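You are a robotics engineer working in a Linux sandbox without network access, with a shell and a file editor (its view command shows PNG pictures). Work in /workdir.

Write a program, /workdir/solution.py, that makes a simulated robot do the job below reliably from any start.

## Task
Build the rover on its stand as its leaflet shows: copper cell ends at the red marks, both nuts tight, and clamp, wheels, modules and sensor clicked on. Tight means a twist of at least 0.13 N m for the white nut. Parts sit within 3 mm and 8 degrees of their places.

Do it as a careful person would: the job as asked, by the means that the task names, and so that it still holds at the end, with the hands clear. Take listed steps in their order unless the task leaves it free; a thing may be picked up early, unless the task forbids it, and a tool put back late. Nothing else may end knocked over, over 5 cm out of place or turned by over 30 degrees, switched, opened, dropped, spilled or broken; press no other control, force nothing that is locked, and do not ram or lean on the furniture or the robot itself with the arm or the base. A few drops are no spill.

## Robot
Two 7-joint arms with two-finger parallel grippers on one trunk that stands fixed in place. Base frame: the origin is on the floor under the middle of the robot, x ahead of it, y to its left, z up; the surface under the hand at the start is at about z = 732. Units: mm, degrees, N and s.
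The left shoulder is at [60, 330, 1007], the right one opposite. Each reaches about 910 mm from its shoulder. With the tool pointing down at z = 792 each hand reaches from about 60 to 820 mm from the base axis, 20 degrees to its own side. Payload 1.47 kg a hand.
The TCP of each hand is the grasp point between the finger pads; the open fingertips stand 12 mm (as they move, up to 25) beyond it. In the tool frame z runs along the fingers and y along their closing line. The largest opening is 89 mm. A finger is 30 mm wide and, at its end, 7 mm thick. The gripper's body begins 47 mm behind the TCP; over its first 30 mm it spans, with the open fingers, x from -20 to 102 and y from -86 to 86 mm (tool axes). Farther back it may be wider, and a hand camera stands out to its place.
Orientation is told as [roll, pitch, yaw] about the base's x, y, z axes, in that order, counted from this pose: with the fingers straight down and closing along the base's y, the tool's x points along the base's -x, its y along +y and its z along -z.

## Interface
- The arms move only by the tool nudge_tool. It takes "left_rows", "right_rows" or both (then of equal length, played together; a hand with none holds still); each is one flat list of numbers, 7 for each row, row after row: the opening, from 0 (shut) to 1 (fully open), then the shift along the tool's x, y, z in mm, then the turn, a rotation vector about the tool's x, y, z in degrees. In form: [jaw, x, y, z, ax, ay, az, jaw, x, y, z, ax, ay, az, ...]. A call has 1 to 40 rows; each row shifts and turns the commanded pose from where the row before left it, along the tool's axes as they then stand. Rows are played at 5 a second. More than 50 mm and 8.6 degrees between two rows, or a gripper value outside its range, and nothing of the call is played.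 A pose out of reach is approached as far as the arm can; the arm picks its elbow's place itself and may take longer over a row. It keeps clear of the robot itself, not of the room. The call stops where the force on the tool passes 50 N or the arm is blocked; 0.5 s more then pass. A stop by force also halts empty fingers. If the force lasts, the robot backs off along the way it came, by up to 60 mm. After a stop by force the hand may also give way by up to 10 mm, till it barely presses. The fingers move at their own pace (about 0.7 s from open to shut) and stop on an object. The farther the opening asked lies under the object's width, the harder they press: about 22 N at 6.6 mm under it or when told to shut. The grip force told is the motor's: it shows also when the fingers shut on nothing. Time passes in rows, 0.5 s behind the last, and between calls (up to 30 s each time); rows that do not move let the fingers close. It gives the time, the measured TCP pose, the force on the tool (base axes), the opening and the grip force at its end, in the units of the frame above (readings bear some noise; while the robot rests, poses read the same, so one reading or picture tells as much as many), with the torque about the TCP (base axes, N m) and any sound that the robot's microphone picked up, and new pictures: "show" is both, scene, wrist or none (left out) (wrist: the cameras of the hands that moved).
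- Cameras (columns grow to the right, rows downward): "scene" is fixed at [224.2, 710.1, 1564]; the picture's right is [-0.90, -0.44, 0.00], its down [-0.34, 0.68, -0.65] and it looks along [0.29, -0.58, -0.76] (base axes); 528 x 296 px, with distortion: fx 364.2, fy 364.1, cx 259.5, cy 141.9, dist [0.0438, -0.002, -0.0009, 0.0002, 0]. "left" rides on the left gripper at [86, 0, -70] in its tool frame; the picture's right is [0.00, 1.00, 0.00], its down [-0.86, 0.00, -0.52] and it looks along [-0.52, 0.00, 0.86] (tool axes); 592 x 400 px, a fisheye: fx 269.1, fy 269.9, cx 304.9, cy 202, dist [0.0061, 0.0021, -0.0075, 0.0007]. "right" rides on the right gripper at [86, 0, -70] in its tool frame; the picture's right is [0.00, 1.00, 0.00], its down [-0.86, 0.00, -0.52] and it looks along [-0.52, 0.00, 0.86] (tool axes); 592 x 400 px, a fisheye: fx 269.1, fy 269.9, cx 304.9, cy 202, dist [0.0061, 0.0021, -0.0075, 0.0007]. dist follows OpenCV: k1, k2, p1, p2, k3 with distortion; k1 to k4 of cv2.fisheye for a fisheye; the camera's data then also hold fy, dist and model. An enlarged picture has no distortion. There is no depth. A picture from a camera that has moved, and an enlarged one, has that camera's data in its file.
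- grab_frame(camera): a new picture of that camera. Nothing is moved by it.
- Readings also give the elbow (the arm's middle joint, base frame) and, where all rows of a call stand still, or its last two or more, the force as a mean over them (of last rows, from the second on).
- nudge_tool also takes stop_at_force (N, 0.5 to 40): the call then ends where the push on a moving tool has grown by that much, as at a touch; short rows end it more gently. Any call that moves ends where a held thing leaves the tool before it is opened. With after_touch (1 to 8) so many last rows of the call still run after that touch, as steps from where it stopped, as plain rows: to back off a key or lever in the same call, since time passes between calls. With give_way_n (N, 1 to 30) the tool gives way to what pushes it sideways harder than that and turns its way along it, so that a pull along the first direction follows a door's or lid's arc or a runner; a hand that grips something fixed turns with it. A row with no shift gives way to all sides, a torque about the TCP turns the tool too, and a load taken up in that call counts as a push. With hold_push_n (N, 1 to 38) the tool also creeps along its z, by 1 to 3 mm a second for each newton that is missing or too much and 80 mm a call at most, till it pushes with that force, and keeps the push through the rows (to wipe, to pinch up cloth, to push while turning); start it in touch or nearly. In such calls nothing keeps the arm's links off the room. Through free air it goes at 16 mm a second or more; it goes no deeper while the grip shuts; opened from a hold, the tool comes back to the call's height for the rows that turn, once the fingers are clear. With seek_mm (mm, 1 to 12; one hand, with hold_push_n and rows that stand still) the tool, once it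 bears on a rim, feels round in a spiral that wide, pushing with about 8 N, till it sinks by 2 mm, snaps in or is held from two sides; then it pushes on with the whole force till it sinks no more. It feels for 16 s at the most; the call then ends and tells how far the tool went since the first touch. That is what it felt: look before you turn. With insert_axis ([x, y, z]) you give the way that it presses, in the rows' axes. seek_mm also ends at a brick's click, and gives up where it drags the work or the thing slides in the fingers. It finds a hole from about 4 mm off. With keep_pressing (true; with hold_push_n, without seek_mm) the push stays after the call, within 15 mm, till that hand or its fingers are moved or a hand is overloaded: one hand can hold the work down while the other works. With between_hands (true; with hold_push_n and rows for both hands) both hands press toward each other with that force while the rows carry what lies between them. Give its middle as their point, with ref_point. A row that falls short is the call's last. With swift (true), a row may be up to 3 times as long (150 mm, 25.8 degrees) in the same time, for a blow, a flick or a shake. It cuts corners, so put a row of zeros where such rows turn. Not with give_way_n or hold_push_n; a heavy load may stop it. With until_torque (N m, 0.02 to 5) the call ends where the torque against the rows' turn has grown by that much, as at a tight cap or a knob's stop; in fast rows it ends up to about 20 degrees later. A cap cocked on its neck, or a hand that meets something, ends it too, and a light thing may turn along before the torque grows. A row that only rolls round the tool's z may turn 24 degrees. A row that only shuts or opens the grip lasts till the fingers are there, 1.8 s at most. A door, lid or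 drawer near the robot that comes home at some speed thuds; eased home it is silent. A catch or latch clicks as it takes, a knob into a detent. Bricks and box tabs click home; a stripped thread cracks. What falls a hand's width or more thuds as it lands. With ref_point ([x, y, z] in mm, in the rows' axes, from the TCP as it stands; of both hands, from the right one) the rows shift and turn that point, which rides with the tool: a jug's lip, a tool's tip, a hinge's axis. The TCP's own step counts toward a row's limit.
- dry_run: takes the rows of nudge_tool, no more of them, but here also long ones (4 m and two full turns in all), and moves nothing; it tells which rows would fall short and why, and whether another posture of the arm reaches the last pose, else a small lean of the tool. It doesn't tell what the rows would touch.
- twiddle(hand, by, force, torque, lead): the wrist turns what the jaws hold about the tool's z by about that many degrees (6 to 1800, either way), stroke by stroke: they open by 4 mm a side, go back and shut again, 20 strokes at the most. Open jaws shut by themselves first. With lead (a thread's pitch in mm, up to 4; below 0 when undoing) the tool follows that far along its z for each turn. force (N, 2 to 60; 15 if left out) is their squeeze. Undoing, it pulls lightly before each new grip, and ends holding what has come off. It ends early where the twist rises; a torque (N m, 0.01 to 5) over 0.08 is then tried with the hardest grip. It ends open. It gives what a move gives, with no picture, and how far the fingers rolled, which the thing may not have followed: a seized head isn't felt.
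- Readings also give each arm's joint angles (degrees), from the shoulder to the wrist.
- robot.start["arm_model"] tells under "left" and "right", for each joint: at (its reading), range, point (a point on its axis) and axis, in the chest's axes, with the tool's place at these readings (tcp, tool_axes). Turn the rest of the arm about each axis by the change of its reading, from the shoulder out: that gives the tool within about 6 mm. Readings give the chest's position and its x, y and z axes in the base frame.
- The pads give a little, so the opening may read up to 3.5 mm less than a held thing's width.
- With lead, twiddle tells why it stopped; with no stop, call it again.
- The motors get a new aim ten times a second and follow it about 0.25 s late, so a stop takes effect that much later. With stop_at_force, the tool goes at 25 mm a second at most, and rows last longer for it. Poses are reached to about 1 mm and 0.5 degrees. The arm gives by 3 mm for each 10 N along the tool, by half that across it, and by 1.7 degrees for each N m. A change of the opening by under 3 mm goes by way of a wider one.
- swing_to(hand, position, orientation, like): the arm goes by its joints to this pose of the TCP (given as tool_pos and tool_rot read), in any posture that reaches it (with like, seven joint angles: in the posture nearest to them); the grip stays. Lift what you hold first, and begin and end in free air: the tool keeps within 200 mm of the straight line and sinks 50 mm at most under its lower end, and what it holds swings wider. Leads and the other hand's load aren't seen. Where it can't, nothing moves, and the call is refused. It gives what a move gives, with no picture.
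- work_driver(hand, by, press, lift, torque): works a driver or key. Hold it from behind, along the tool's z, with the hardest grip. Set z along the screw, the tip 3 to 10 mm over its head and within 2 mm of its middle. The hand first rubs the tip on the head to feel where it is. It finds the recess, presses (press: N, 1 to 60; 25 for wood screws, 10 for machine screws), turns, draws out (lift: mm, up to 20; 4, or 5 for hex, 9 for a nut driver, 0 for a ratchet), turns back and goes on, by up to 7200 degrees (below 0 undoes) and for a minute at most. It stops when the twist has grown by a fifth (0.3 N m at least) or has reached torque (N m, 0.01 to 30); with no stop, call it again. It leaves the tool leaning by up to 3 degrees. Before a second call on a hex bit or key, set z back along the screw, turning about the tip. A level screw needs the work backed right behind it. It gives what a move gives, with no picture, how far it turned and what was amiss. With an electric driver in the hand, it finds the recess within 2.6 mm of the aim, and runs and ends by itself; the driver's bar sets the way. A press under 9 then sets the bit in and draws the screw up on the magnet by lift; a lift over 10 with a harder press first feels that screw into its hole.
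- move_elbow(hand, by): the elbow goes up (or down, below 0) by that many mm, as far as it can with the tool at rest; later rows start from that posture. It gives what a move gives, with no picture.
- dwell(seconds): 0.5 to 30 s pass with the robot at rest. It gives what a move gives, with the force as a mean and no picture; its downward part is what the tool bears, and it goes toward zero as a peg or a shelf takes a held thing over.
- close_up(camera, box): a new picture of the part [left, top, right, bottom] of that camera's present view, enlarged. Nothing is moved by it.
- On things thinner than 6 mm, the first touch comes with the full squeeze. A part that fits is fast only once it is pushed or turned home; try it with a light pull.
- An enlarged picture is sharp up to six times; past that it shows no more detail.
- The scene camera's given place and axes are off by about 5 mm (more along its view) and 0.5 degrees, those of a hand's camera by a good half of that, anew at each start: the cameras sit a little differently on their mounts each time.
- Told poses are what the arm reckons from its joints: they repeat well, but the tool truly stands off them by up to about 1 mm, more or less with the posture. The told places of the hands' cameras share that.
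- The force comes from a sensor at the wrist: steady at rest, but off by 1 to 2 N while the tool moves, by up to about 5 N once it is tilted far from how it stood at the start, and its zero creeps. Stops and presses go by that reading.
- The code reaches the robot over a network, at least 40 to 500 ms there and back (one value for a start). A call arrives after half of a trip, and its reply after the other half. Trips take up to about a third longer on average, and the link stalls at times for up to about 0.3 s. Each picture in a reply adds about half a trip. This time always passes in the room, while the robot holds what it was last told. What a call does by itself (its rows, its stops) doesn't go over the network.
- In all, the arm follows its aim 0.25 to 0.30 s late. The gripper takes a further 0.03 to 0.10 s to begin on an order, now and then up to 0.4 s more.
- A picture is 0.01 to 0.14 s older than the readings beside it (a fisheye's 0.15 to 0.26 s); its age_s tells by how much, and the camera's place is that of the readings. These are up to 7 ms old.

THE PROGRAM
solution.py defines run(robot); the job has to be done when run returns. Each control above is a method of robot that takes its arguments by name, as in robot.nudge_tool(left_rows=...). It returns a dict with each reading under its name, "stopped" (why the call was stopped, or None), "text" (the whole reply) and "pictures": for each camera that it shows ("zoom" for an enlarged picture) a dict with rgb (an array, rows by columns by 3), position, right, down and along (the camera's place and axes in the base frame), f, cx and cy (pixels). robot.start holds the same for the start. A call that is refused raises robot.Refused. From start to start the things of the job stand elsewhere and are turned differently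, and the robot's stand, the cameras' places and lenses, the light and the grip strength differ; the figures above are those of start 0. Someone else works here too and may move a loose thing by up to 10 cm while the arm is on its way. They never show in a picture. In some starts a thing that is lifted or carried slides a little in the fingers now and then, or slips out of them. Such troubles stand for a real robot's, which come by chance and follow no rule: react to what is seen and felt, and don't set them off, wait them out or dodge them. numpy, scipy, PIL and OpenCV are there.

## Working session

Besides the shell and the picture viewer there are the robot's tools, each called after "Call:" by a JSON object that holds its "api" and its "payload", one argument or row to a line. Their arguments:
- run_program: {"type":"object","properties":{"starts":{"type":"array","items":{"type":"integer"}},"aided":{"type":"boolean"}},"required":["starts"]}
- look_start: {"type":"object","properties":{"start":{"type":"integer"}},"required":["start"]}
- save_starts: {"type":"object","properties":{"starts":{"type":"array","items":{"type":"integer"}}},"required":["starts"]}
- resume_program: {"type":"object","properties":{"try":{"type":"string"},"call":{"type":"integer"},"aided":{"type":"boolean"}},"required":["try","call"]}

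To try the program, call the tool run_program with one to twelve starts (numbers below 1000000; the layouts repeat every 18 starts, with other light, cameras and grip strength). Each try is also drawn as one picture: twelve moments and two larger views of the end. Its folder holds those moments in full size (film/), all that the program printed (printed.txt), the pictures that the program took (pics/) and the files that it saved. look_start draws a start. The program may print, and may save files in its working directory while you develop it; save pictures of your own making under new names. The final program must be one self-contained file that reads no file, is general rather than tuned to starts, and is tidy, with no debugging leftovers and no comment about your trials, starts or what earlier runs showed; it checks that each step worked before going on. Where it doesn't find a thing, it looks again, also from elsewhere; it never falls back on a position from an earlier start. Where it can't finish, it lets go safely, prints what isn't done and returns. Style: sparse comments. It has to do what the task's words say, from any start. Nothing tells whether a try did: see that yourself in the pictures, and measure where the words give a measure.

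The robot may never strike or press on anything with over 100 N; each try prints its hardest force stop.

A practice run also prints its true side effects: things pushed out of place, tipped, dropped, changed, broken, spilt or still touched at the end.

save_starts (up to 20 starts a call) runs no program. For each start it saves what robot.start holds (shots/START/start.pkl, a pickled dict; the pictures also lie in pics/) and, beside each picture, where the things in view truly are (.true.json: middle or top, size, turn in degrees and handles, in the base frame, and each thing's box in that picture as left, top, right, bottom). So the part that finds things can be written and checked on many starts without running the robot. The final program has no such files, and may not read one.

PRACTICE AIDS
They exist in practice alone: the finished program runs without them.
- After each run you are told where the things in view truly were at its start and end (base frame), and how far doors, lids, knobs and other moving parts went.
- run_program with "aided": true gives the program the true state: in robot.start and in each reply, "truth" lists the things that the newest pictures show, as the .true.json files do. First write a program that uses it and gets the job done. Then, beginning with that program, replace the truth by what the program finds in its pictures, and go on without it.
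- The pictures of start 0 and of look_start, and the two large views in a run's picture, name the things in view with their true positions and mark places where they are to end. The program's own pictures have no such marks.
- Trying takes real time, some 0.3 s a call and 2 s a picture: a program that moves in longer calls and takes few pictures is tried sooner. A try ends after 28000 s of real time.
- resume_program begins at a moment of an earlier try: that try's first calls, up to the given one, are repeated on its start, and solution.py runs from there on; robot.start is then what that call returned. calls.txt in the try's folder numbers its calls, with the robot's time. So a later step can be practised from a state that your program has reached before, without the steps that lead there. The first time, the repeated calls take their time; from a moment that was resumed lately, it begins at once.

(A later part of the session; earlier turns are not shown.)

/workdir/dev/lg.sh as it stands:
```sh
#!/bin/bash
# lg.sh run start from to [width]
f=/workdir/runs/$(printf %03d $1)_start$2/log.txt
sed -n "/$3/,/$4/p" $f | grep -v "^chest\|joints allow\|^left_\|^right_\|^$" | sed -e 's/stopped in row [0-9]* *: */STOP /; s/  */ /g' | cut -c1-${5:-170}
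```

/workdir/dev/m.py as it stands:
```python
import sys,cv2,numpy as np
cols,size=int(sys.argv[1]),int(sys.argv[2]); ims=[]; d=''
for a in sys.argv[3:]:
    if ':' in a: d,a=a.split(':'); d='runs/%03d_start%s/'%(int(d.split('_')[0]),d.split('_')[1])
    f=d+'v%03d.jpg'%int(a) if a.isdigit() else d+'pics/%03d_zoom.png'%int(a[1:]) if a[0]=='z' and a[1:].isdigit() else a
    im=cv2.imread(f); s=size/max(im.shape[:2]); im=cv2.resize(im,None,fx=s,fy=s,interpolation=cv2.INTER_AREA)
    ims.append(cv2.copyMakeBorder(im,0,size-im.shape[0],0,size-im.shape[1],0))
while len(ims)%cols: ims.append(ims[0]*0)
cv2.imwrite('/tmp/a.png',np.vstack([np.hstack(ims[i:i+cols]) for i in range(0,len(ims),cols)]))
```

Call:
{"api": "run_program", "payload": {
  "starts": [8,3,13]
}}

```text
start 8: the program ran to its end; ended at 1264 s after 426 calls; force stops 0; side effects: none; picture: runs/015_start8/film.png
truly, at the start (base frame, mm): gear motor middle [724.0, 160.0, 749.0], turned -177.0 degrees; gear motor middle [704.0, 211.0, 749.0], turned 9.0 degrees; battery holder middle [457.0, -5.0, 739.0], turned -30.0 degrees; dry cell middle [471.0, -77.0, 744.0], turned -90.0 degrees; dry cell middle [423.0, -102.0, 739.0], turned 114.0 degrees; dry cell middle [471.0, -153.0, 744.0], turned -90.0 degrees; dry cell middle [471.0, -193.0, 744.0], turned -90.0 degrees; deck board middle [742.0, 44.0, 744.0], turned -96.0 degrees; motor clamp middle [644.0, 102.0, 736.0], turned -173.0 degrees; rover wheel middle [473.0, 176.0, 740.0], turned -97.0 degrees; rover wheel middle [570.0, 193.0, 740.0], turned 136.0 degrees; white nut middle [542.0, -248.0, 739.0], turned 39.0 degrees; white nut middle [454.0, -253.0, 739.0], turned -43.0 degrees; driver module middle [643.0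, -191.0, 742.0], turned 74.0 degrees; controller module middle [658.0, -263.0, 739.0], turned -145.0 degrees; range sensor middle [708.0, -199.0, 746.0], turned -20.0 degrees
truly, at the end (base frame, mm): gear motor middle [641.0, 2.0, 769.0], turned -89.0 degrees; gear motor middle [559.0, 1.0, 769.0], turned -90.0 degrees; battery holder middle [601.0, -74.0, 765.0], turned 91.0 degrees; dry cell middle [601.0, -83.0, 769.0], turned -89.0 degrees; dry cell middle [601.0, -100.0, 769.0], turned -90.0 degrees; dry cell middle [601.0, -48.0, 769.0], turned -89.0 degrees; dry cell middle [601.0, -66.0, 769.0], turned 91.0 degrees; deck board middle [601.0, -86.0, 787.0], turned -89.0 degrees; motor clamp middle [600.0, 1.0, 785.0], turned -90.0 degrees; rover wheel middle [544.0, 21.0, 769.0], turned -89.0 degrees; rover wheel middle [656.0, 22.0, 769.0], turned -89.0 degrees; white nut middle [601.0, -23.0, 792.0], turned 69.0 degrees; white nut middle [601.0, -126.0, 792.0], turned -90.0 degrees; driver module middle [601.0, -56.0, 797.0], turned -89.0 degrees; controller module middle [601.0, -90.0, 793.0], turned -90.0 degrees; range sensor middle [602.0, -154.0, 800.0], turned -90.0 degrees
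The rover is built.
t 1263.7 calls 426 cpu 50

start 3: the program ran to its end; ended at 1178 s after 494 calls; force stops 0; side effects: none; picture: runs/015_start3/film.png
truly, at the start (base frame, mm): gear motor middle [551.0, 219.0, 749.0], turned -123.0 degrees; gear motor middle [582.0, 131.0, 749.0], turned 154.0 degrees; battery holder middle [395.0, 62.0, 739.0], turned 124.0 degrees; dry cell middle [321.0, -18.0, 739.0], turned 92.0 degrees; dry cell middle [385.0, -30.0, 746.0], turned -160.0 degrees; dry cell middle [360.0, -83.0, 744.0], turned -109.0 degrees; dry cell middle [367.0, -153.0, 745.0], turned 17.0 degrees; deck board middle [640.0, -17.0, 747.0], turned -96.0 degrees; motor clamp middle [410.0, 143.0, 736.0], turned -101.0 degrees; rover wheel middle [344.0, 246.0, 740.0], turned -19.0 degrees; rover wheel middle [463.0, 216.0, 740.0], turned -129.0 degrees; white nut middle [441.0, -189.0, 739.0], turned 87.0 degrees; white nut middle [482.0, -274.0, 739.0], turned -117.0 degrees; driver module middle [507.0, -146.0, 742.0], turned -157.0 degrees; controller module middle [494.0, -230.0, 739.0], turned 94.0 degrees; range sensor middle [548.0, -198.0, 746.0], turned 8.0 degrees
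truly, at the end (base frame, mm): gear motor middle [459.0, 51.0, 769.0], turned -89.0 degrees; gear motor middle [541.0, 52.0, 769.0], turned -89.0 degrees; battery holder middle [501.0, -25.0, 765.0], turned -89.0 degrees; dry cell middle [502.0, -34.0, 769.0], turned -89.0 degrees; dry cell middle [501.0, 2.0, 769.0], turned -89.0 degrees; dry cell middle [501.0, -15.0, 769.0], turned 91.0 degrees; dry cell middle [502.0, -51.0, 769.0], turned 91.0 degrees; deck board middle [501.0, -36.0, 787.0], turned -90.0 degrees; motor clamp middle [500.0, 51.0, 785.0], turned 91.0 degrees; rover wheel middle [444.0, 71.0, 769.0], turned 91.0 degrees; rover wheel middle [556.0, 72.0, 769.0], turned 91.0 degrees; white nut middle [501.0, 27.0, 792.0], turned 96.0 degrees; white nut middle [502.0, -76.0, 792.0], turned 134.0 degrees; driver module middle [501.0, -6.0, 797.0], turned -90.0 degrees; controller module middle [501.0, -40.0, 793.0], turned 90.0 degrees; range sensor middle [502.0, -104.0, 800.0], turned -89.0 degrees
clamp: the fingers did not close on the clamp
clamp: the clamp is not where it was
left wheel: the left hand did not arrive (stopped in row 15 (left hand): the held thing left the tool; the commanded pose is now the measured one)
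left wheel: the wheel slipped out of the fingers
left wheel: the left hand did not arrive (stopped in row 26 (left hand): the held thing left the tool; the commanded pose is now the measured one)
left wheel: the wheel slipped out of the fingers
The rover is built.
t 1177.6 calls 494 cpu 71

start 13: the program ran to its end; ended at 1162 s after 465 calls; force stops 0; side effects: none; picture: runs/015_start13/film.png
truly, at the start (base frame, mm): gear motor middle [600.0, 177.0, 749.0], turned -64.0 degrees; gear motor middle [621.0, 92.0, 749.0], turned -27.0 degrees; battery holder middle [358.0, 75.0, 739.0], turned 65.0 degrees; dry cell middle [371.0, -77.0, 744.0], turned -90.0 degrees; dry cell middle [423.0, -160.0, 739.0], turned -3.0 degrees; dry cell middle [371.0, -153.0, 744.0], turned -90.0 degrees; dry cell middle [395.0, -272.0, 739.0], turned 48.0 degrees; deck board middle [596.0, -47.0, 745.0], turned -85.0 degrees; motor clamp middle [430.0, 73.0, 736.0], turned -7.0 degrees; rover wheel middle [353.0, 196.0, 740.0], turned 37.0 degrees; rover wheel middle [516.0, 200.0, 740.0], turned 97.0 degrees; white nut middle [307.0, -248.0, 739.0], turned -114.0 degrees; white nut middle [527.0, -354.0, 737.0], turned -172.0 degrees; driver module middle [625.0, -197.0, 742.0], turned 68.0 degrees; controller module middle [570.0, -184.0, 739.0], turned -20.0 degrees; range sensor middle [653.0, -256.0, 746.0], turned -40.0 degrees
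truly, at the end (base frame, mm): gear motor middle [541.0, 2.0, 769.0], turned -89.0 degrees; gear motor middle [460.0, 1.0, 769.0], turned -89.0 degrees; battery holder middle [501.0, -74.0, 765.0], turned -89.0 degrees; dry cell middle [501.0, -49.0, 769.0], turned -89.0 degrees; dry cell middle [502.0, -83.0, 769.0], turned -90.0 degrees; dry cell middle [501.0, -66.0, 769.0], turned 91.0 degrees; deck board middle [501.0, -86.0, 787.0], turned -90.0 degrees; motor clamp middle [500.0, 1.0, 785.0], turned -89.0 degrees; rover wheel middle [445.0, 21.0, 769.0], turned 91.0 degrees; rover wheel middle [556.0, 22.0, 769.0], turned -89.0 degrees; white nut middle [501.0, -23.0, 792.0], turned -161.0 degrees; white nut middle [502.0, -126.0, 792.0], turned 22.0 degrees; driver module middle [501.0, -56.0, 797.0], turned -89.0 degrees; controller module middle [501.0, -90.0, 794.0], turned 91.0 degrees; range sensor middle [501.0, -154.0, 800.0], turned -89.0 degrees; key brush middle [458.0, -395.0, 768.0], turned -90.0 degrees
left motor: the motor has gone
The rover is built.
t 1162.4 calls 465 cpu 72
```

View /workdir/runs/015_start8/film.png

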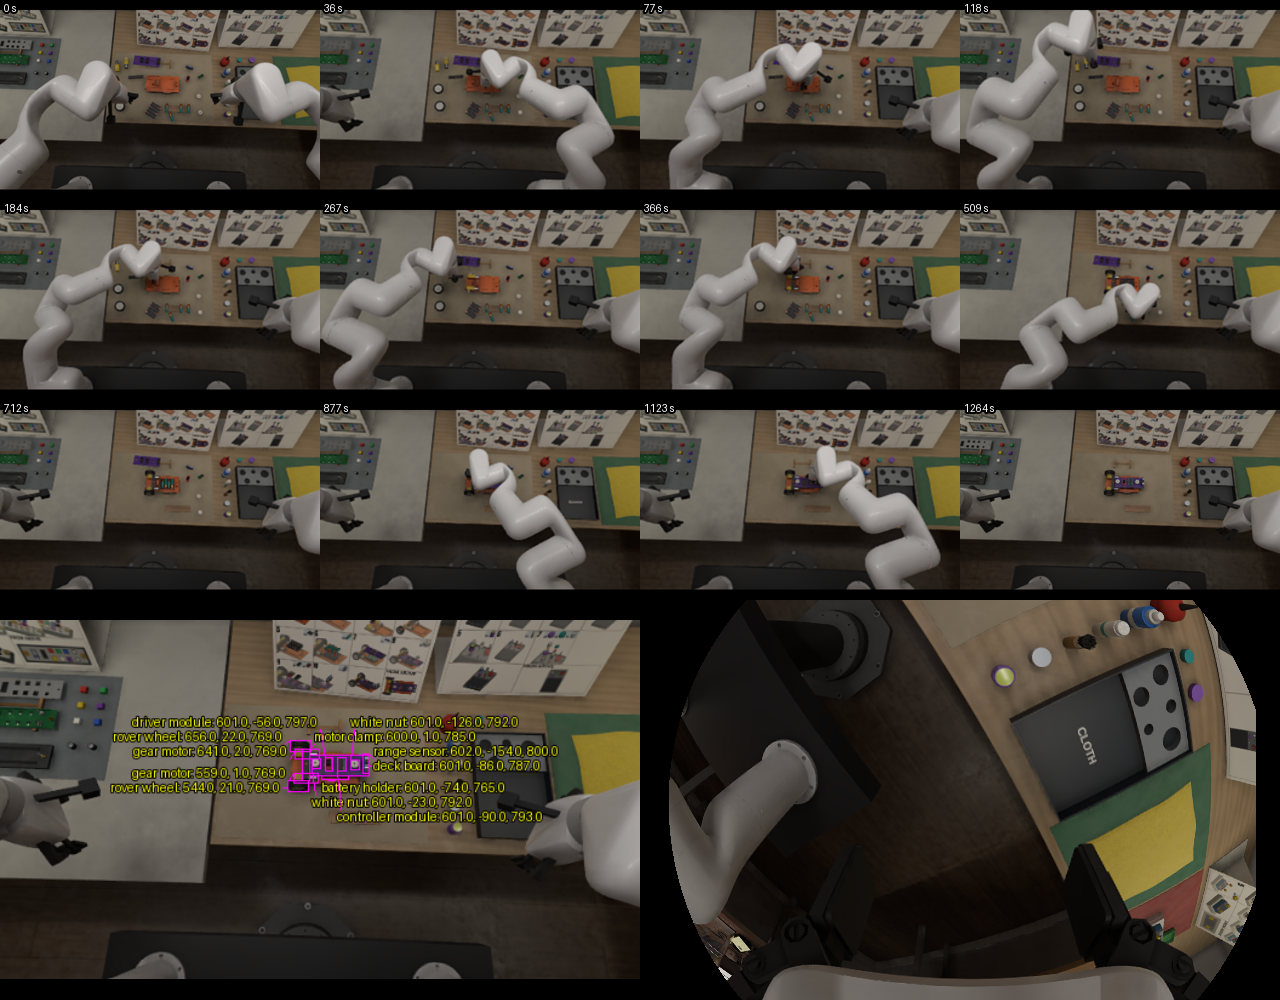

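```bash
cd /workdir && dev/lg.sh 15 8 "===== holder" "===== zzz" 200 | grep -v "confirm\|picked gap\|nudge stop_=5.*| $" | head -150
```

```text
 448.2 ===== holder #202 cpu 33 rss 338
 453.2 inspect holder [455.82 -4.31 739.25] up [0. 0. 1.] moved [ 6.3 93.9] [0.84, 0.84] v043
 453.2 PICK #204 holder left cost 0.1 w 58 open 71 lean 0 
 471.8 held [ 0.21 0.19 -0.34 -0.06 0.29 -0.32] [0.58, 0.58] v045
 471.8 base [-0.19 -0.05 0.05 0. 0. -0.09] play [-0.14 0.35 -0.79] [0.71] v046
 474.2 lined [ 0.05 -0.04 -0.27 0.16 -0.18 0.17] 1 goal [600.68 -73.55 792.99]
 478.6 #215 nudge hold_=8 [601.5 -75.2 786.1] F [-1.4 2. 7.9] gap 58.0 | 
 478.6 PUSHED [ 0.26 0.27 0.17 0.03 -0.36 -0.07]
 484.3 base [-0.02 0.02 -0.05 0. 0. -0.01] play [-0.16 0.37 -0.8 ] [0.77] v047
 484.3 SEATED holder [ 0.04 0.13 0.11 -0.03 -0.19 0.03] [0.7] v048
 484.3 ===== cell 1 #219 cpu 35 rss 338
 492.3 base [ 0.46 0.09 0.04 -0. -0. 0.05] play [-0.16 0.37 -0.8 ] [0.77] v049
 492.3 red 0.96
 492.3 red 0.00
 499.9 inspect cell [ 470.14 -151.32 744.49] up [-0. -0.03 1. ] moved [4.7 5.6] [0.88, 0.88] v050
 499.9 PICK #223 cell left cost 0.7 w 50 open 63 lean 0 
 514.5 held [-0.4 -0.23 0.53 0.25 0. -0.18] [0.83, 0.83] v052
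 514.5 base [-0.57 0.03 -0.01 -0. -0. 0.03] play [-0.16 0.37 -0.8 ] [0.58] v053
 516.5 lined [-0.06 0.2 0.15 0.07 0.23 0. ] 1 goal [600.77 -48.08 806.28]
 519.3 PUSHED [ 0.31 -0.02 0.05 0.23 -0.07 -0. ]
 522.7 base [ 0.39 0.06 -0.11 0. 0. -0.01] play [-0.16 0.37 -0.8 ] [0.69] v054
 522.7 SEATED cell 1 [-0.34 -0.35 1.27 -0.43 -0. 0.28] [0.71] v055
 522.7 ===== cell 2 #236 cpu 37 rss 338
 530.2 base [ 0.16 -0.08 0.24 -0. -0. 0.01] play [-0.16 0.37 -0.8 ] [0.78] v056
 530.2 red 0.00
 530.2 red 0.98
 537.0 inspect cell [ 470.23 -191.72 742.87] up [-0. -0.02 1. ] moved [2.3 5.6] [0.81, 0.8] v057
 537.0 PICK #240 cell left cost 1.0 w 50 open 63 lean 0 
 558.6 held [-1.29 0.78 1.04 0.38 -0. -0.27] [0.81, 0.86] v059
 558.6 base [-0.23 0.01 -0.06 0. 0. -0.05] play [-0.16 0.37 -0.8 ] [0.65] v060
 560.9 lined [ 0.24 0.36 -0.37 -0.13 0.06 0.44] 1 goal [601.52 -66.28 805.76]
 563.8 PUSHED [ 0.37 0.08 0.17 0.06 0.13 -0.44]
 567.6 base [-0.3 -0.04 -0.13 0. 0. -0.08] play [-0.16 0.37 -0.8 ] [0.78] v061
 567.6 SEATED cell 2 [-0.61 -0.07 1.69 -0.3 0. -0.14] [0.72] v062
 567.6 ===== cell 3 #253 cpu 39 rss 338
 575.5 base [ 0.43 -0.03 0.06 0. 0. -0.08] play [-0.16 0.37 -0.8 ] [0.74] v063
 575.5 red 0.94
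 575.5 red 0.00
 584.1 #258 swing hand=left [ 379.5 420. 1049.6] F [-0.2 0.3 0.3] gap 88.7 | 
 588.2 inspect cell [471.12 -77.28 744.53] up [0. 0. 1.] moved [3.5 6.5] [0.79, 0.79] v064
 588.2 PICK #260 cell right cost 1.8 w 50 open 63 lean -30 
 604.1 held [ 0.03 -0.37 1.2 -0.06 0. -0.26] [0.8, 0.83] v066
 604.1 base [-0.16 0.53 0.07 -0. -0. 0.06] play [-0.16 0.37 -0.8 ] [0.68] v067
 607.8 lined [-0.2 0.08 -0.14 0.1 0.06 -0.2 ] 2 goal [600.76 -84.31 806.09]
 610.8 #271 nudge stop_=5 [601.1 -83.6 799.6] F [0.1 0. 0.8] gap 49.2 | STOP asked
 623.9 #272 nudge hold_=9 seek_=3 [602.1 -82. 795.4] F [-0.9 -0.9 2.1] gap 50.4 | the right tool went since the first touch: [-0.4, 1.2, -3.5] / STOP it sank and bears again, or is held from two sides
 623.9 PUSHED [-1.82 1.47 -1.16 -0.24 -0.2 0.4 ]
 627.4 base [-0.88 0.58 0.05 -0. -0. 0.88] play [-0.16 0.37 -0.8 ] [0.8] v068
 627.4 SEATED cell 3 [-0.11 0.4 0.25 -0.13 -0. -0.15] [0.78] v069
 627.4 ===== cell 4 #275 cpu 40 rss 338
 630.5 base [-1.07 -0.08 0.05 -0. -0. 0.08] play [-0.16 0.37 -0.8 ] [0.78] v070
 630.5 red 0.00
 630.5 red 0.94
 633.9 inspect cell [ 423.36 -102.41 739.02] up [-0. 0. 1.] moved [3.6 0. ] [0.79, 0.79] v071
 633.9 PICK #279 cell right cost 0.4 w 50 open 63 lean 0 
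 653.2 held [-2.55 -0.14 2.8 0.19 0. 0.04] [0.76, 0.85] v073
 653.2 base [ 0.61 0.13 0.01 0. 0. -0.01] play [-0.16 0.37 -0.8 ] [0.52] v074
 655.4 lined [-0.19 -0.15 -0.73 -0.2 -0.06 0.06] 1 goal [602.06 -97.89 803.37]
 658.1 #289 nudge stop_=5 [603.2 -97.3 798.9] F [ 0.1 -0.4 0.8] gap 48.8 | STOP asked
 675.6 #290 nudge hold_=9 seek_=3 [601.8 -98.4 795.5] F [-2.8 -2.3 8.8] gap 49.2 | the right tool went since the first touch: [-0.8, -0.6, -2.3]
 675.6 NOT HOME [ 1.26 -0.28 2.33 -0.16 -0.1 1.24]
 681.3 held [-0.37 -0.43 -0.95 -0.76 0. 0.76] [0.85, 0.87] v075
 681.3 base [ 0.94 -1.08 0.05 0. 0. -0.4 ] play [-0.16 0.37 -0.8 ] [0.43] v076
 683.4 lined [-0.13 -0.06 -0.45 -0.11 -0.1 0.3 ] 1 goal [601.24 -98.46 804.36]
 685.7 #296 nudge stop_=5 [601.8 -97.6 801.3] F [ 0.3 -0.4 0.9] gap 49.2 | STOP asked
 700.6 #297 nudge hold_=9 seek_=3 [ 599.8 -101.6 795.6] F [ 0.2 -0.2 2.3] gap 49.6 | the right tool went since the first touch: [-2.2, -4.5, -4.9] / STOP it sank and bears again, or is held from two s
 700.6 PUSHED [ 3.88 -1.61 1.45 0.68 0.92 1.89]
 704.3 base [ 0.8 -1.74 0.14 0. 0. -0.2 ] play [-0.16 0.37 -0.8 ] [0.68] v077
 704.3 SEATED cell 4 [ 0.35 -0.23 1.2 0.04 0. -0.05] [0.68] v078
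 704.3 ===== deck #300 cpu 42 rss 338
 717.0 inspect deck [741.43 45.13 744.22] up [0.08 0.01 1. ] moved [1.6 5. ] [0.49, 0.75] v079
 717.0 PICK #304 deck left cost 1.5 w 14 open 27 lean 13 
 733.2 held [ 0.11 -0.09 -0.26 -0.56 0.3 -0.51] [0.68, 0.63] v081
 733.2 base [ 0.04 -0.86 0.07 -0. -0. 0.84] play [-0.13 -0.49 0.05] [0.69] v082
 738.0 lined [ 0.1 -0.55 -0.03 0.3 -0.11 0.26] 3 goal [594.76 -89.17 827.95]
 743.5 #317 nudge hold_=8 [594.3 -89.7 813.7] F [-1. 1.2 7.9] gap 15.6 | 
 743.5 PUSHED [ 0.36 0.22 0.13 0.09 -0.2 -0.24]
 749.3 base [ 0. 0.09 -0.02 -0. -0. 0.03] play [-0.13 -0.41 0.08] [0.71] v083
 749.3 SEATED deck [-0.46 0.23 1.37 0.59 -0.17 0.05] [0.67] v084
 749.3 ===== rear nut #321 cpu 44 rss 338
 763.1 inspect nut [ 541.67 -247.8 738.96] up [ 0. -0. 1.] moved [1.5 0. ] [0.9, 0.9] v085
 763.1 PICK #325 nut right cost 0.0 w 21 open 34 lean 0 
 783.2 held [ 0.12 -0.15 0.59 -0.53 0.76 -0. ] [0.72, 0.72] v087
 783.2 base [ 0.38 0.23 0.07 0. 0. -0.03] play [ 0.25 -0.18 0.05] [0.68] v088
 785.5 lined [-0.25 -0.2 -0.11 0.15 -0.01 0.28] 1 goal [600.42 -23.32 828.75]
 788.2 #335 nudge stop_=5 [600.4 -22. 823. ] F [ 0.4 -0.3 0.7] gap 20.3 | STOP asked
 788.2 PUSHED [-0.39 -0.05 4.71 0.2 -0.15 -0.28]
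 827.9 #336 twidd hand=right by=720 force=15 torqu=0.2 lead=0.8 [600.8 -23.1 820.9] F [ 0.5 -0.2 0.3] gap 31.5 | fingers rolled: 720.0 / strokes: 5
 877.0 #338 twidd hand=right by=720 force=15 torqu=0.2 lead=0.8 [599.4 -22.6 818. ] F [0.6 0.1 0.4] gap 31.5 | fingers rolled: 720.0 / strokes: 5
 927.5 #340 twidd hand=right by=720 force=15 torqu=0.2 lead=0.8 [600.5 -23.3 818.1] F [ 0.2 -0.4 0. ] gap 31.5 | fingers rolled: 720.0 / strokes: 5
 942.3 #342 twidd hand=right by=720 force=15 torqu=0.2 lead=0.8 [601. -22.3 820.4] F [0.3 0.1 0.7] gap 31.5 | fingers rolled: 27.0 / strokes: 2 / stopped: the twist at the wrist rose to the torque ask
 945.6 base [ 0.05 0.4 -0.02 0. 0. -0.01] play [0.3 0.22 0.04] [0.74] v089
 945.6 SEATED rear nut [ 0.31 0.09 0.51 -0.72 0.03 -0. ] [0.85] v090
 945.6 ===== front nut #345 cpu 45 rss 338
 950.1 inspect nut [ 453.33 -254.06 738.94] up [0. 0. 1.] moved [1.4 0. ] [0.86, 0.87] v091
 950.1 PICK #347 nut right cost 0.6 w 21 open 34 lean 0 
 966.2 held [ 0.01 0.16 0.32 0.31 -0.72 -0. ] [0.8, 0.81] v093
 966.2 base [ 0.25 0.32 0.01 -0. -0. 0.12] play [0.55 0.54 0.16] [0.84] v094
 971.0 lined [-0.19 0.45 0.71 -0.2 -0.16 -0. ] 3 goal [ 601.75 -127.05 828.67]
 973.8 #359 nudge stop_=5 [ 601.8 -126.1 822.9] F [-0.1 -0.5 0.7] gap 20.7 | STOP asked
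 973.8 PUSHED [ 0.16 -0.01 4.39 -0.16 0.2 0. ]
1022.5 #360 twidd hand=right by=720 force=15 torqu=0.2 lead=0.8 [ 602.4 -126.2 820.9] F [ 0.7 -0.3 0.5] gap 31.9 | fingers rolled: 720.0 / strokes: 6
1072.6 #362 twidd hand=right by=720 force=15 torqu=0.2 lead=0.8 [ 601.3 -125.3 817.8] F [0.5 0. 0.4] gap 31.5 | fingers rolled: 720.0 / strokes: 6
1122.8 #364 twidd hand=right by=720 force=15 torqu=0.2 lead=0.8 [ 600.9 -125.6 818.4] F [ 0.3 -0.1 0. ] gap 31.5 | fingers rolled: 720.0 / strokes: 6
1138.4 #366 twidd hand=right by=720 force=15 torqu=0.2 lead=0.8 [ 601. -125.5 819.9] F [ 0.4 -0.4 0.2] gap 31.5 | fingers rolled: 37.0 / strokes: 2 / stopped: the twist at the wrist rose to the torque
1141.7 base [-0.46 -0.98 0.02 -0. -0. 0.36] play [ 0.09 -0.45 0.53] [0.8] v095
1141.7 SEATED front nut [-0.18 0.51 0.85 -0.68 -0.81 0. ] [0.73] v096
1141.7 ===== driver #369 cpu 46 rss 338
1148.1 inspect driver [ 642.34 -190.97 742.06] up [-0. -0. 1.] moved [0.2 1.4] [0.85, 0.84] v097
1148.1 PICK #371 driver right cost 3.7 w 36 open 49 lean -12 
1166.3 held [-0.48 -0.01 0.34 -0.12 0.02 0.06] [0.7, 0.7] v099
1166.3 base [-0.91 0.02 -0.12 -0. -0. 0.21] play [ 0.09 -0.45 0.53] [0.67] v100
1171.1 lined [ 0.09 0.13 0.11 0.21 0.28 -0.05] 3 goal [600.2 -53.49 826.16]
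1175.8 #384 nudge hold_=8 [600. -52. 817.3] F [-2.2 -1.6 7.4] gap 35.9 | heard: snap
1175.8 PUSHED [-0.45 0.11 -0.11 0.28 -0.21 0.05]
1181.2 base [-0.07 -0.13 0.14 0. 0. -0.02] play [ 0.09 -0.45 0.53] [0.71] v101
1181.2 SEATED driver [-0.65 -0.03 0.13 -0.08 -0.66 -0. ] [0.83] v102
1181.2 ===== controller #388 cpu 48 rss 338
1186.8 inspect controller [ 657.74 -263.32 738.86] up [ 0. -0. 1.] moved [0.8 4.7] [0.79, 0.78] v103
1186.8 PICK #390 controller right cost 0.0 w 36 open 49 lean 0 
1204.0 held [-0.05 0.07 -0.22 -0.04 0.69 0.22] [0.78, 0.78] v105
1204.0 base [ 0.43 0.23 0.09 0. 0. -0.04] play [ 0.09 -0.45 0.53] [0.73] v106
1208.8 lined [-0.47 -0.36 0.47 -0.11 -0.12 -0.11] 3 goal [600.81 -90.42 823.35]
1211.1 #402 nudge stop_=5 [601.3 -90.6 819.9] F [ 0.2 -2.2 0.7] gap 35.9 | STOP asked
1216.3 #403 nudge hold_=9 seek_=3 [600.6 -90.6 814.2] F [ 0.6 -0.8 0.9] gap 35.9 | the right tool went since the first touch: [-0.7, -0.1, -4.6] / heard: snap / STOP it sank and bears again, or is hel
1216.3 PUSHED [ 1.26 -0.23 -0.26 0.78 0.41 -0.5 ]
1219.7 base [ 0.01 0.19 -0. 0. 0. -0.07] play [ 0.09 -0.45 0.53] [0.83] v107
1219.7 SEATED controller [ 0.48 -0.01 0.31 0.58 1.19 -0.47] [0.85] v108
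1219.7 ===== sensor #406 cpu 49 rss 338
1226.2 inspect sensor [ 707.49 -199.73 745.89] up [-0. 0. 1.] moved [ 1.1 20.2] [0.82, 0.81] v109
1226.2 PICK #408 sensor right cost 0.0 w 44 open 57 lean 0 
1241.8 held [ 0.16 -0.24 0.29 -0.88 0.49 0.39] [0.71, 0.69] v111
1241.8 base [-0.08 0.06 0.15 0. 0. -0.02] play [ 0.09 -0.45 0.53] [0.67] v112
1244.1 lined [-0.23 0.21 0.24 -0.09 -0.1 0.04] 1 goal [ 601.79 -153.25 828.09]
1248.8 #419 nudge hold_=8 [ 602. -151.8 818.7] F [-2. -0.9 7.4] gap 44.1 | heard: snap
1248.8 PUSHED [-0.37 -0.07 -0.64 -0.2 0.19 -0.04]
1254.0 base [-0.04 -0.1 0.14 0. 0. -0. ] play [ 0.09 -0.45 0.53] [0.76] v113
1254.0 SEATED sensor [-0.32 -0.03 -0.1 -0.23 -0.21 -0.43] [0.76] v114
1263.7 #426 swing hand=right [ 380.1 -419.9 1050. ] F [ 0.7 -0.4 0.2] gap 88.7 | 
1263.7 PRINT The rover is built.
1263.7 PRINT t 1263.7 calls 426 cpu 50
```

```bash
cd /workdir && python3 dev/m.py 4 400 15_8:55 62 66 69 73 75 78 84 90 96 108 114
```

```text
(no output)
```

View /tmp/a.png

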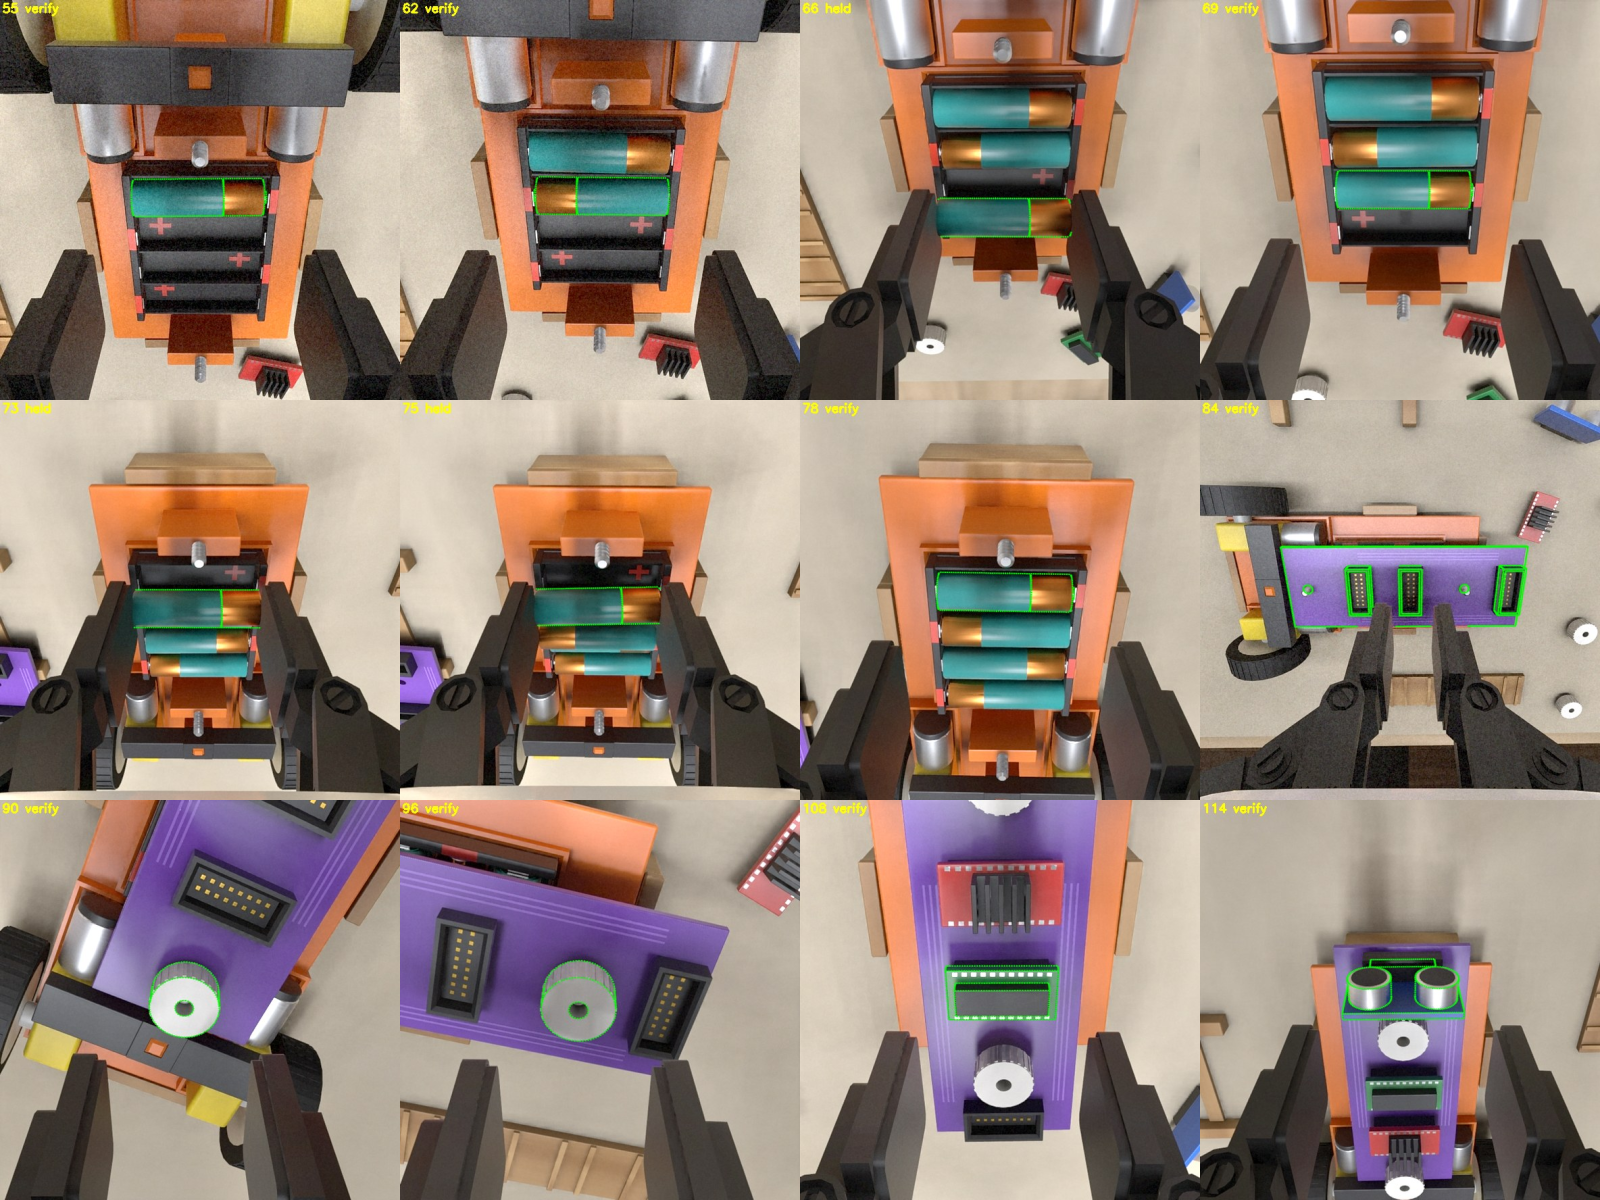

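```bash
cd /workdir && dev/lg.sh 15 3 "===== clamp" "===== holder" 200 | grep -v "confirm\|nudge stop_=5.*| $" | head -90; for s in 3 13; do echo; grep "held\|PUSHED\|NOT \|seek" runs/015_start$s/log.txt | sed 's/  */ /g' | cut -c1-110 | awk '{printf "%s\n",$0}' | grep held | cut -d' ' -f3- | tr '\n' ';' ; done
```

```text
 212.2 ===== clamp #119 cpu 23 rss 339
 216.1 inspect clamp [410.26 141.44 736.35] up [0. 0. 1.] moved [5.4 1.2] [0.81, 0.81] v019
 216.1 PICK #121 clamp left cost 0.6 w 16 open 29 lean 0 
 225.1 PRINT clamp: the fingers did not close on the clamp
 230.9 inspect clamp [409.8 141.87 736.34] up [0. 0. 1.] moved [0. 0.] [0.05, 0.06] v021
 230.9 PRINT clamp: the clamp is not where it was
 236.6 FIND clamp v022
 244.4 IDENTIFY True clamp [499.22 122.94 737.09] up [0. 0. 1.] v024
 249.8 inspect clamp [499.08 122.77 736.36] up [0. 0. 1.] moved [0.8 0.1] [0.79, 0.79] v025
 249.8 PICK #141 clamp left cost 3.6 w 16 open 23 lean 0 
 259.4 picked gap 16.0 force 27.3
 265.4 held [ 0.25 -0.15 -0.03 -0.06 -0.56 -0.09] [0.73, 0.73] v027
 265.4 base [-0.19 -0.32 0.09 -0. 0. -0.07] play [ 0.36 -0.64 -0.71] [0.52] v028
 266.7 lined [ 0.14 -0.08 -0.13 -0.26 0.25 -0.3 ] 1 goal [513.25 49.86 818.25]
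 269.5 #151 nudge stop_=5 [513.8 50.6 806.7] F [-0.7 0.2 3.4] gap 16.0 | heard: snap
 269.5 PUSHED [ 0.09 0.36 0.63 -0.05 0.27 0.3 ]
 272.7 base [-0.14 0.71 0.11 -0. 0. -0.08] play [ 0.23 0.07 -0.79] [0.56] v029
 272.7 SEATED clamp [ 0.09 0.12 -0.15 -0.14 0.22 0.39] [0.76] v030
 272.7 ===== left wheel #154 cpu 28 rss 339
 285.5 inspect wheel [462.67 215.42 740.03] up [-0. -0. 1.] moved [0.6 0. ] [0.78, 0.78] v031
 285.5 PICK #157 wheel left cost 4.5 w 56 open 69 lean -30 ('to', 60, array([581., 211., 760.]))
 295.3 picked gap 55.1 force 22.7
 298.8 #164 nudge [501. 223.6 793.7] F [0.6 0.7 0.1] gap 46.0 | STOP the held thing left the tool
 298.8 REACH [ 80.18 16.82 -9.03 -35.04 -62.63 -108.82] [581.29 239.91 784.63] [ -0.6 14.1 14. 131.8 -6.1 34.8 50. ] (array([[ -27.1 , 41.15, 18.98, 106.8 , 53.66, 63.06, -139.48]]), array([0.])) 0, -
stopped in row 15 (left hand): the held thing left the tool; the commanded pose is now the measured one
 298.8 PRINT left wheel: the left hand did not arrive (stopped in row 15 (left hand): the held thing left the tool; the commanded pose is now the measured one)
 299.8 PRINT left wheel: the wheel slipped out of the fingers
 305.7 FIND wheel v033
 313.1 IDENTIFY True wheel [490.85 233.38 740.29] up [-0. 0. 1.] v035
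 322.8 inspect wheel [491.18 233.36 740.04] up [-0. 0. 1.] moved [0.4 0.3] [0.79, 0.79] v036
 322.8 PICK #175 wheel left cost 4.4 w 56 open 69 lean -30 ('to', 60, array([581., 211., 760.]))
 333.0 picked gap 55.9 force 24.7
 338.7 #182 nudge [561.3 240.3 789.3] F [ 0.5 0.6 -0.4] gap 46.0 | STOP the held thing left the tool
 338.7 REACH [ 19.92 -0.45 -3.64 -43.6 -14.08 -33.91] [581.29 239.8 785.46] [-26. 22.5 33.1 129.3 -1.8 21.8 -48.7] (array([[ -27.08, 41.06, 18.94, 106.82, 53.72, 63.17, -139.46]]), array([0.])) 0, -29
stopped in row 26 (left hand): the held thing left the tool; the commanded pose is now the measured one
 338.7 PRINT left wheel: the left hand did not arrive (stopped in row 26 (left hand): the held thing left the tool; the commanded pose is now the measured one)
 339.7 PRINT left wheel: the wheel slipped out of the fingers
 345.8 FIND wheel v038
 353.0 IDENTIFY True wheel [562.93 226.56 740.31] up [0. 0. 1.] v040
 358.0 inspect wheel [562.45 226.46 739.94] up [0. 0. 1.] moved [0.6 0.1] [0.83, 0.82] v041
 358.0 PICK #193 wheel left cost 4.3 w 56 open 69 lean 60 ('to', -30, array([561., 211., 760.]))
 369.8 picked gap 54.7 force 26.4
 379.4 held [ 0.36 -0.16 -3.92 0.04 -0.14 0.08] [0.44, 0.72] v043
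 382.6 #204 nudge stop_=3 [561. 239.7 771.9] F [-0.2 -0.1 -0.5] gap 54.0 | 
 389.8 inspect wheel [560.68 219.53 759.9 ] up [ 1. 0. -0.01] moved [0.5 0.6] [0.67, 0.62] v044
 389.8 PICK #208 wheel left cost 0.0 w 56 open 69 lean 0 
 400.4 picked gap 54.0 force 26.3
 404.6 held [ 0.66 -0.19 -0.81 -0. -1.02 0.07] [0.73, 0.73] v046
 404.6 base [-0.11 -0.4 0.04 0. -0. 0.09] play [ 0.11 -0.33 -0.7 ] [0.58] v047
 406.9 lined [ 0.38 0.29 0.28 -0.03 -0.17 0.16] 2 goal [577.31 69.5 784.61]
 411.5 #220 nudge hold_=8 [559.3 71.5 785.7] F [ 7.5 -0.9 -1.9] gap 54.0 | heard: snap
 411.5 PUSHED [-1.05 -4.9 1.12 0.63 -0.07 0.44]
 415.9 base [ 0.49 -0.6 0.03 0. -0. 1.36] play [ 0.59 -0.93 0.66] [0.53] v048
 415.9 SEATED left wheel [-0.01 -0.54 -0.28 -0.3 0. -0.81] [0.66] v049
 415.9 ===== right wheel #224 cpu 46 rss 339
 420.4 inspect holder [395.34 60.89 739.1 ] up [-0. 0. 1.] moved [8.1 3.9] [0.69, 0.68] v050
 420.4 PICK #226 holder left cost 2.9 w 73 open 86 lean 0 ('to', 0, array([541., 199., 732.]))
 434.6 picked gap 72.6 force 23.3
 439.7 held [ 0.26 -0.25 -0.75 -0.11 0.03 -0.07] [0.58, 0.58] v052
 443.0 #236 nudge stop_=3 [541.8 200.3 753.2] F [0.2 0.1 0.3] gap 72.6 | 
 450.9 inspect wheel [343.59 244.55 739.95] up [ 0. -0. 1.] moved [2.5 0. ] [0.77, 0.77] v053
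 450.9 PICK #240 wheel left cost 5.4 w 56 open 69 lean -30 ('to', 60, array([561., 251., 760.]))
 461.3 picked gap 54.7 force 22.8
 465.6 held [ 0.24 -0.24 -0.29 -0.02 -0.11 0.01] [0.7, 0.7] v055
 468.9 #250 nudge stop_=3 [560.9 281.4 759.5] F [-0.5 -0.4 -1. ] gap 54.7 | 
 476.6 inspect wheel [562.38 259.36 759.94] up [1. 0. 0.01] moved [1.4 0.3] [0.51, 0.52] v056
 476.6 PICK #255 wheel left cost 0.0 w 56 open 69 lean 0 
 487.7 picked gap 54.0 force 26.6
 492.1 held [-0.64 -0.09 -1.11 -0. -1.01 0.03] [0.46, 0.47] v058
 492.1 base [-0.19 0.14 -0.01 0. -0. 0.19] play [ 0.39 -0.79 0.84] [0.68] v059
 493.4 lined [ 0.44 -0.27 -0.08 -0.03 0.12 -0.35] 1 goal [424.01 69.17 784.31]
 498.0 #266 nudge hold_=8 [440.5 70.5 785. ] F [-7.3 2.5 4.5] gap 54.0 | heard: snap
 498.0 PUSHED [-0.78 4.17 0.48 -0.38 0.33 -0.05]
 502.7 base [-0.01 1.02 0.04 -0. 0. -1.45] play [ 0.37 0.22 -0.6 ] [0.58] v060
 502.7 SEATED right wheel [ 0.58 -0.12 -0.37 0.5 0. 3.28] [0.46] v061
 502.7 ===== holder #270 cpu 53 rss 339

held [ 0.7 -0.43 -3.19 -0.21 -1.38 -0.31] [0.48, 0.53] v003;held [-0.67 -0.25 0.03 -0.16 0.27 0.01] [0.56, 0.55] v006;held [ 0.51 0.07 -0.89 0.35 0.15 -0. ] [0.53, 0.54] v012;held [-0.39 -0.28 0.24 -0.27 0.23 -0.2 ] [0.62, 0.62] v015;held [ 0.25 -0.15 -0.03 -0.06 -0.56 -0.09] [0.73, 0.73] v027;#164 nudge [501. 223.6 793.7] F [0.6 0.7 0.1] gap 46.0 | stopped in row 15 : the held thing left the to;row 15 (left hand): the held thing left the tool; the commanded pose is now the measured one;PRINT left wheel: the left hand did not arrive (stopped in row 15 (left hand): the held thing left the ;#182 nudge [561.3 240.3 789.3] F [ 0.5 0.6 -0.4] gap 46.0 | stopped in row 26 : the held thing left the;row 26 (left hand): the held thing left the tool; the commanded pose is now the measured one;PRINT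 left wheel: the left hand did not arrive (stopped in row 26 (left hand): the held thing left the ;held [ 0.36 -0.16 -3.92 0.04 -0.14 0.08] [0.44, 0.72] v043;held [ 0.66 -0.19 -0.81 -0. -1.02 0.07] [0.73, 0.73] v046;held [ 0.26 -0.25 -0.75 -0.11 0.03 -0.07] [0.58, 0.58] v052;held [ 0.24 -0.24 -0.29 -0.02 -0.11 0.01] [0.7, 0.7] v055;held [-0.64 -0.09 -1.11 -0. -1.01 0.03] [0.46, 0.47] v058;held [ 0.45 -0.09 -0.47 0.15 0.01 -0.02] [0.49, 0.49] v064;held [-0.87 -0.49 0.48 0.42 0. -0.33] [0.72, 0.74] v071;held [-0.63 -0.66 -0.21 0.3 0. -0.22] [0.68, 0.68] v078;held [-0.22 -0.55 0.73 0.18 -0. -0.01] [0.66, 0.67] v085;held [-1.69 -0.45 -0.82 0.34 -0. -0.11] [0.73, 0.73] v092;held [-0.41 0.47 -0.14 0.27 0.09 -0.14] [0.52, 0.52] v098;held [-0.45 -0.12 0.57 0.2 1.3 -0. ] [0.66, 0.66] v104;held [ 0.05 -0.19 0.31 -0.01 -0.68 0. ] [0.84, 0.84] v110;[ 0.99 0.62 0.14 1.41 -0.03 -0.75] [0.73, 0.73] v116;[-0.54 -0.2 0.04 -0.12 1.27 -0.18] [0.76, 0.76] v119;[ 1.03 -0.14 -0.06 -0.11 1.57 0.13] [0.77, 0.77] v125;[-0.06 0.05 0.12 0.45 0.44 0.07] [0.77, 0.77] v131;
held [ 0.36 0. -1.01 -0. 1.12 -0.12] [0.82, 0.83] v009;held [ 0.07 -0.2 -0.46 -0.17 -0.02 -0.03] [0.7, 0.7] v012;held [ 0.28 -0.23 -0.46 0.07 -0.33 -0.21] [0.81, 0.81] v018;held [ 0.36 -0.14 -0.62 -0.04 0.43 -0.2 ] [0.61, 0.62] v021;held [ 0.27 -0.17 0.27 -0.02 -0.53 -0.04] [0.87, 0.87] v027;held [-0.42 -0.16 -0.39 0.43 -1.46 0.29] [0.6, 0.56] v033;held [ 0.67 -0.04 -0.83 0. -0.01 0.01] [0.75, 0.74] v036;held [ 0.27 -0.08 -0.47 -0. -0.28 -0.06] [0.81, 0.81] v039;held [ 0.19 -0.04 0.1 0.35 -0.53 -0.2 ] [0.82, 0.82] v045;held [-0.8 -0.16 -0.45 -0. -0.89 -0.05] [0.5, 0.49] v048;held [ 0.23 -0.06 0.44 0.1 -0.13 -0.05] [0.52, 0.45] v054;held [-0.73 0.32 0.05 -0.22 -0. 0.21] [0.85, 0.85] v061;held [-0.86 -0.01 0.9 -0.25 0. 0.14] [0.77,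 0.8] v068;held [-0.27 -0.23 0.3 0.06 -0. 0.02] [0.69, 0.7] v075;held [-0.44 0.36 0.67 -0.25 0. 0.22] [0.77, 0.77] v082;held [-0.63 -0.23 0.79 0.1 -0.27 0.01] [0.54, 0.55] v088;held [ 0.08 -0.31 0.04 -0.41 -0.26 -0. ] [0.79, 0.79] v094;held [-0.64 -0.15 -0.24 -0.14 -0.09 0.05] [0.83, 0.83] v100;held [-0.21 -0.25 0.46 -0.42 0.46 -0. ] [0.71, 0.72] v103;[-0.08 -0.06 0.41 -0.04 0.87 0.1 ] [0.7, 0.67] v109;[ 1.8 0.12 -0.49 -0.06 0.46 0.18] [0.55, 0.47] v115;[ 0.52 -0.02 -0.12 0.3 -0.54 -0.24] [0.6, 0.6] v121;
```

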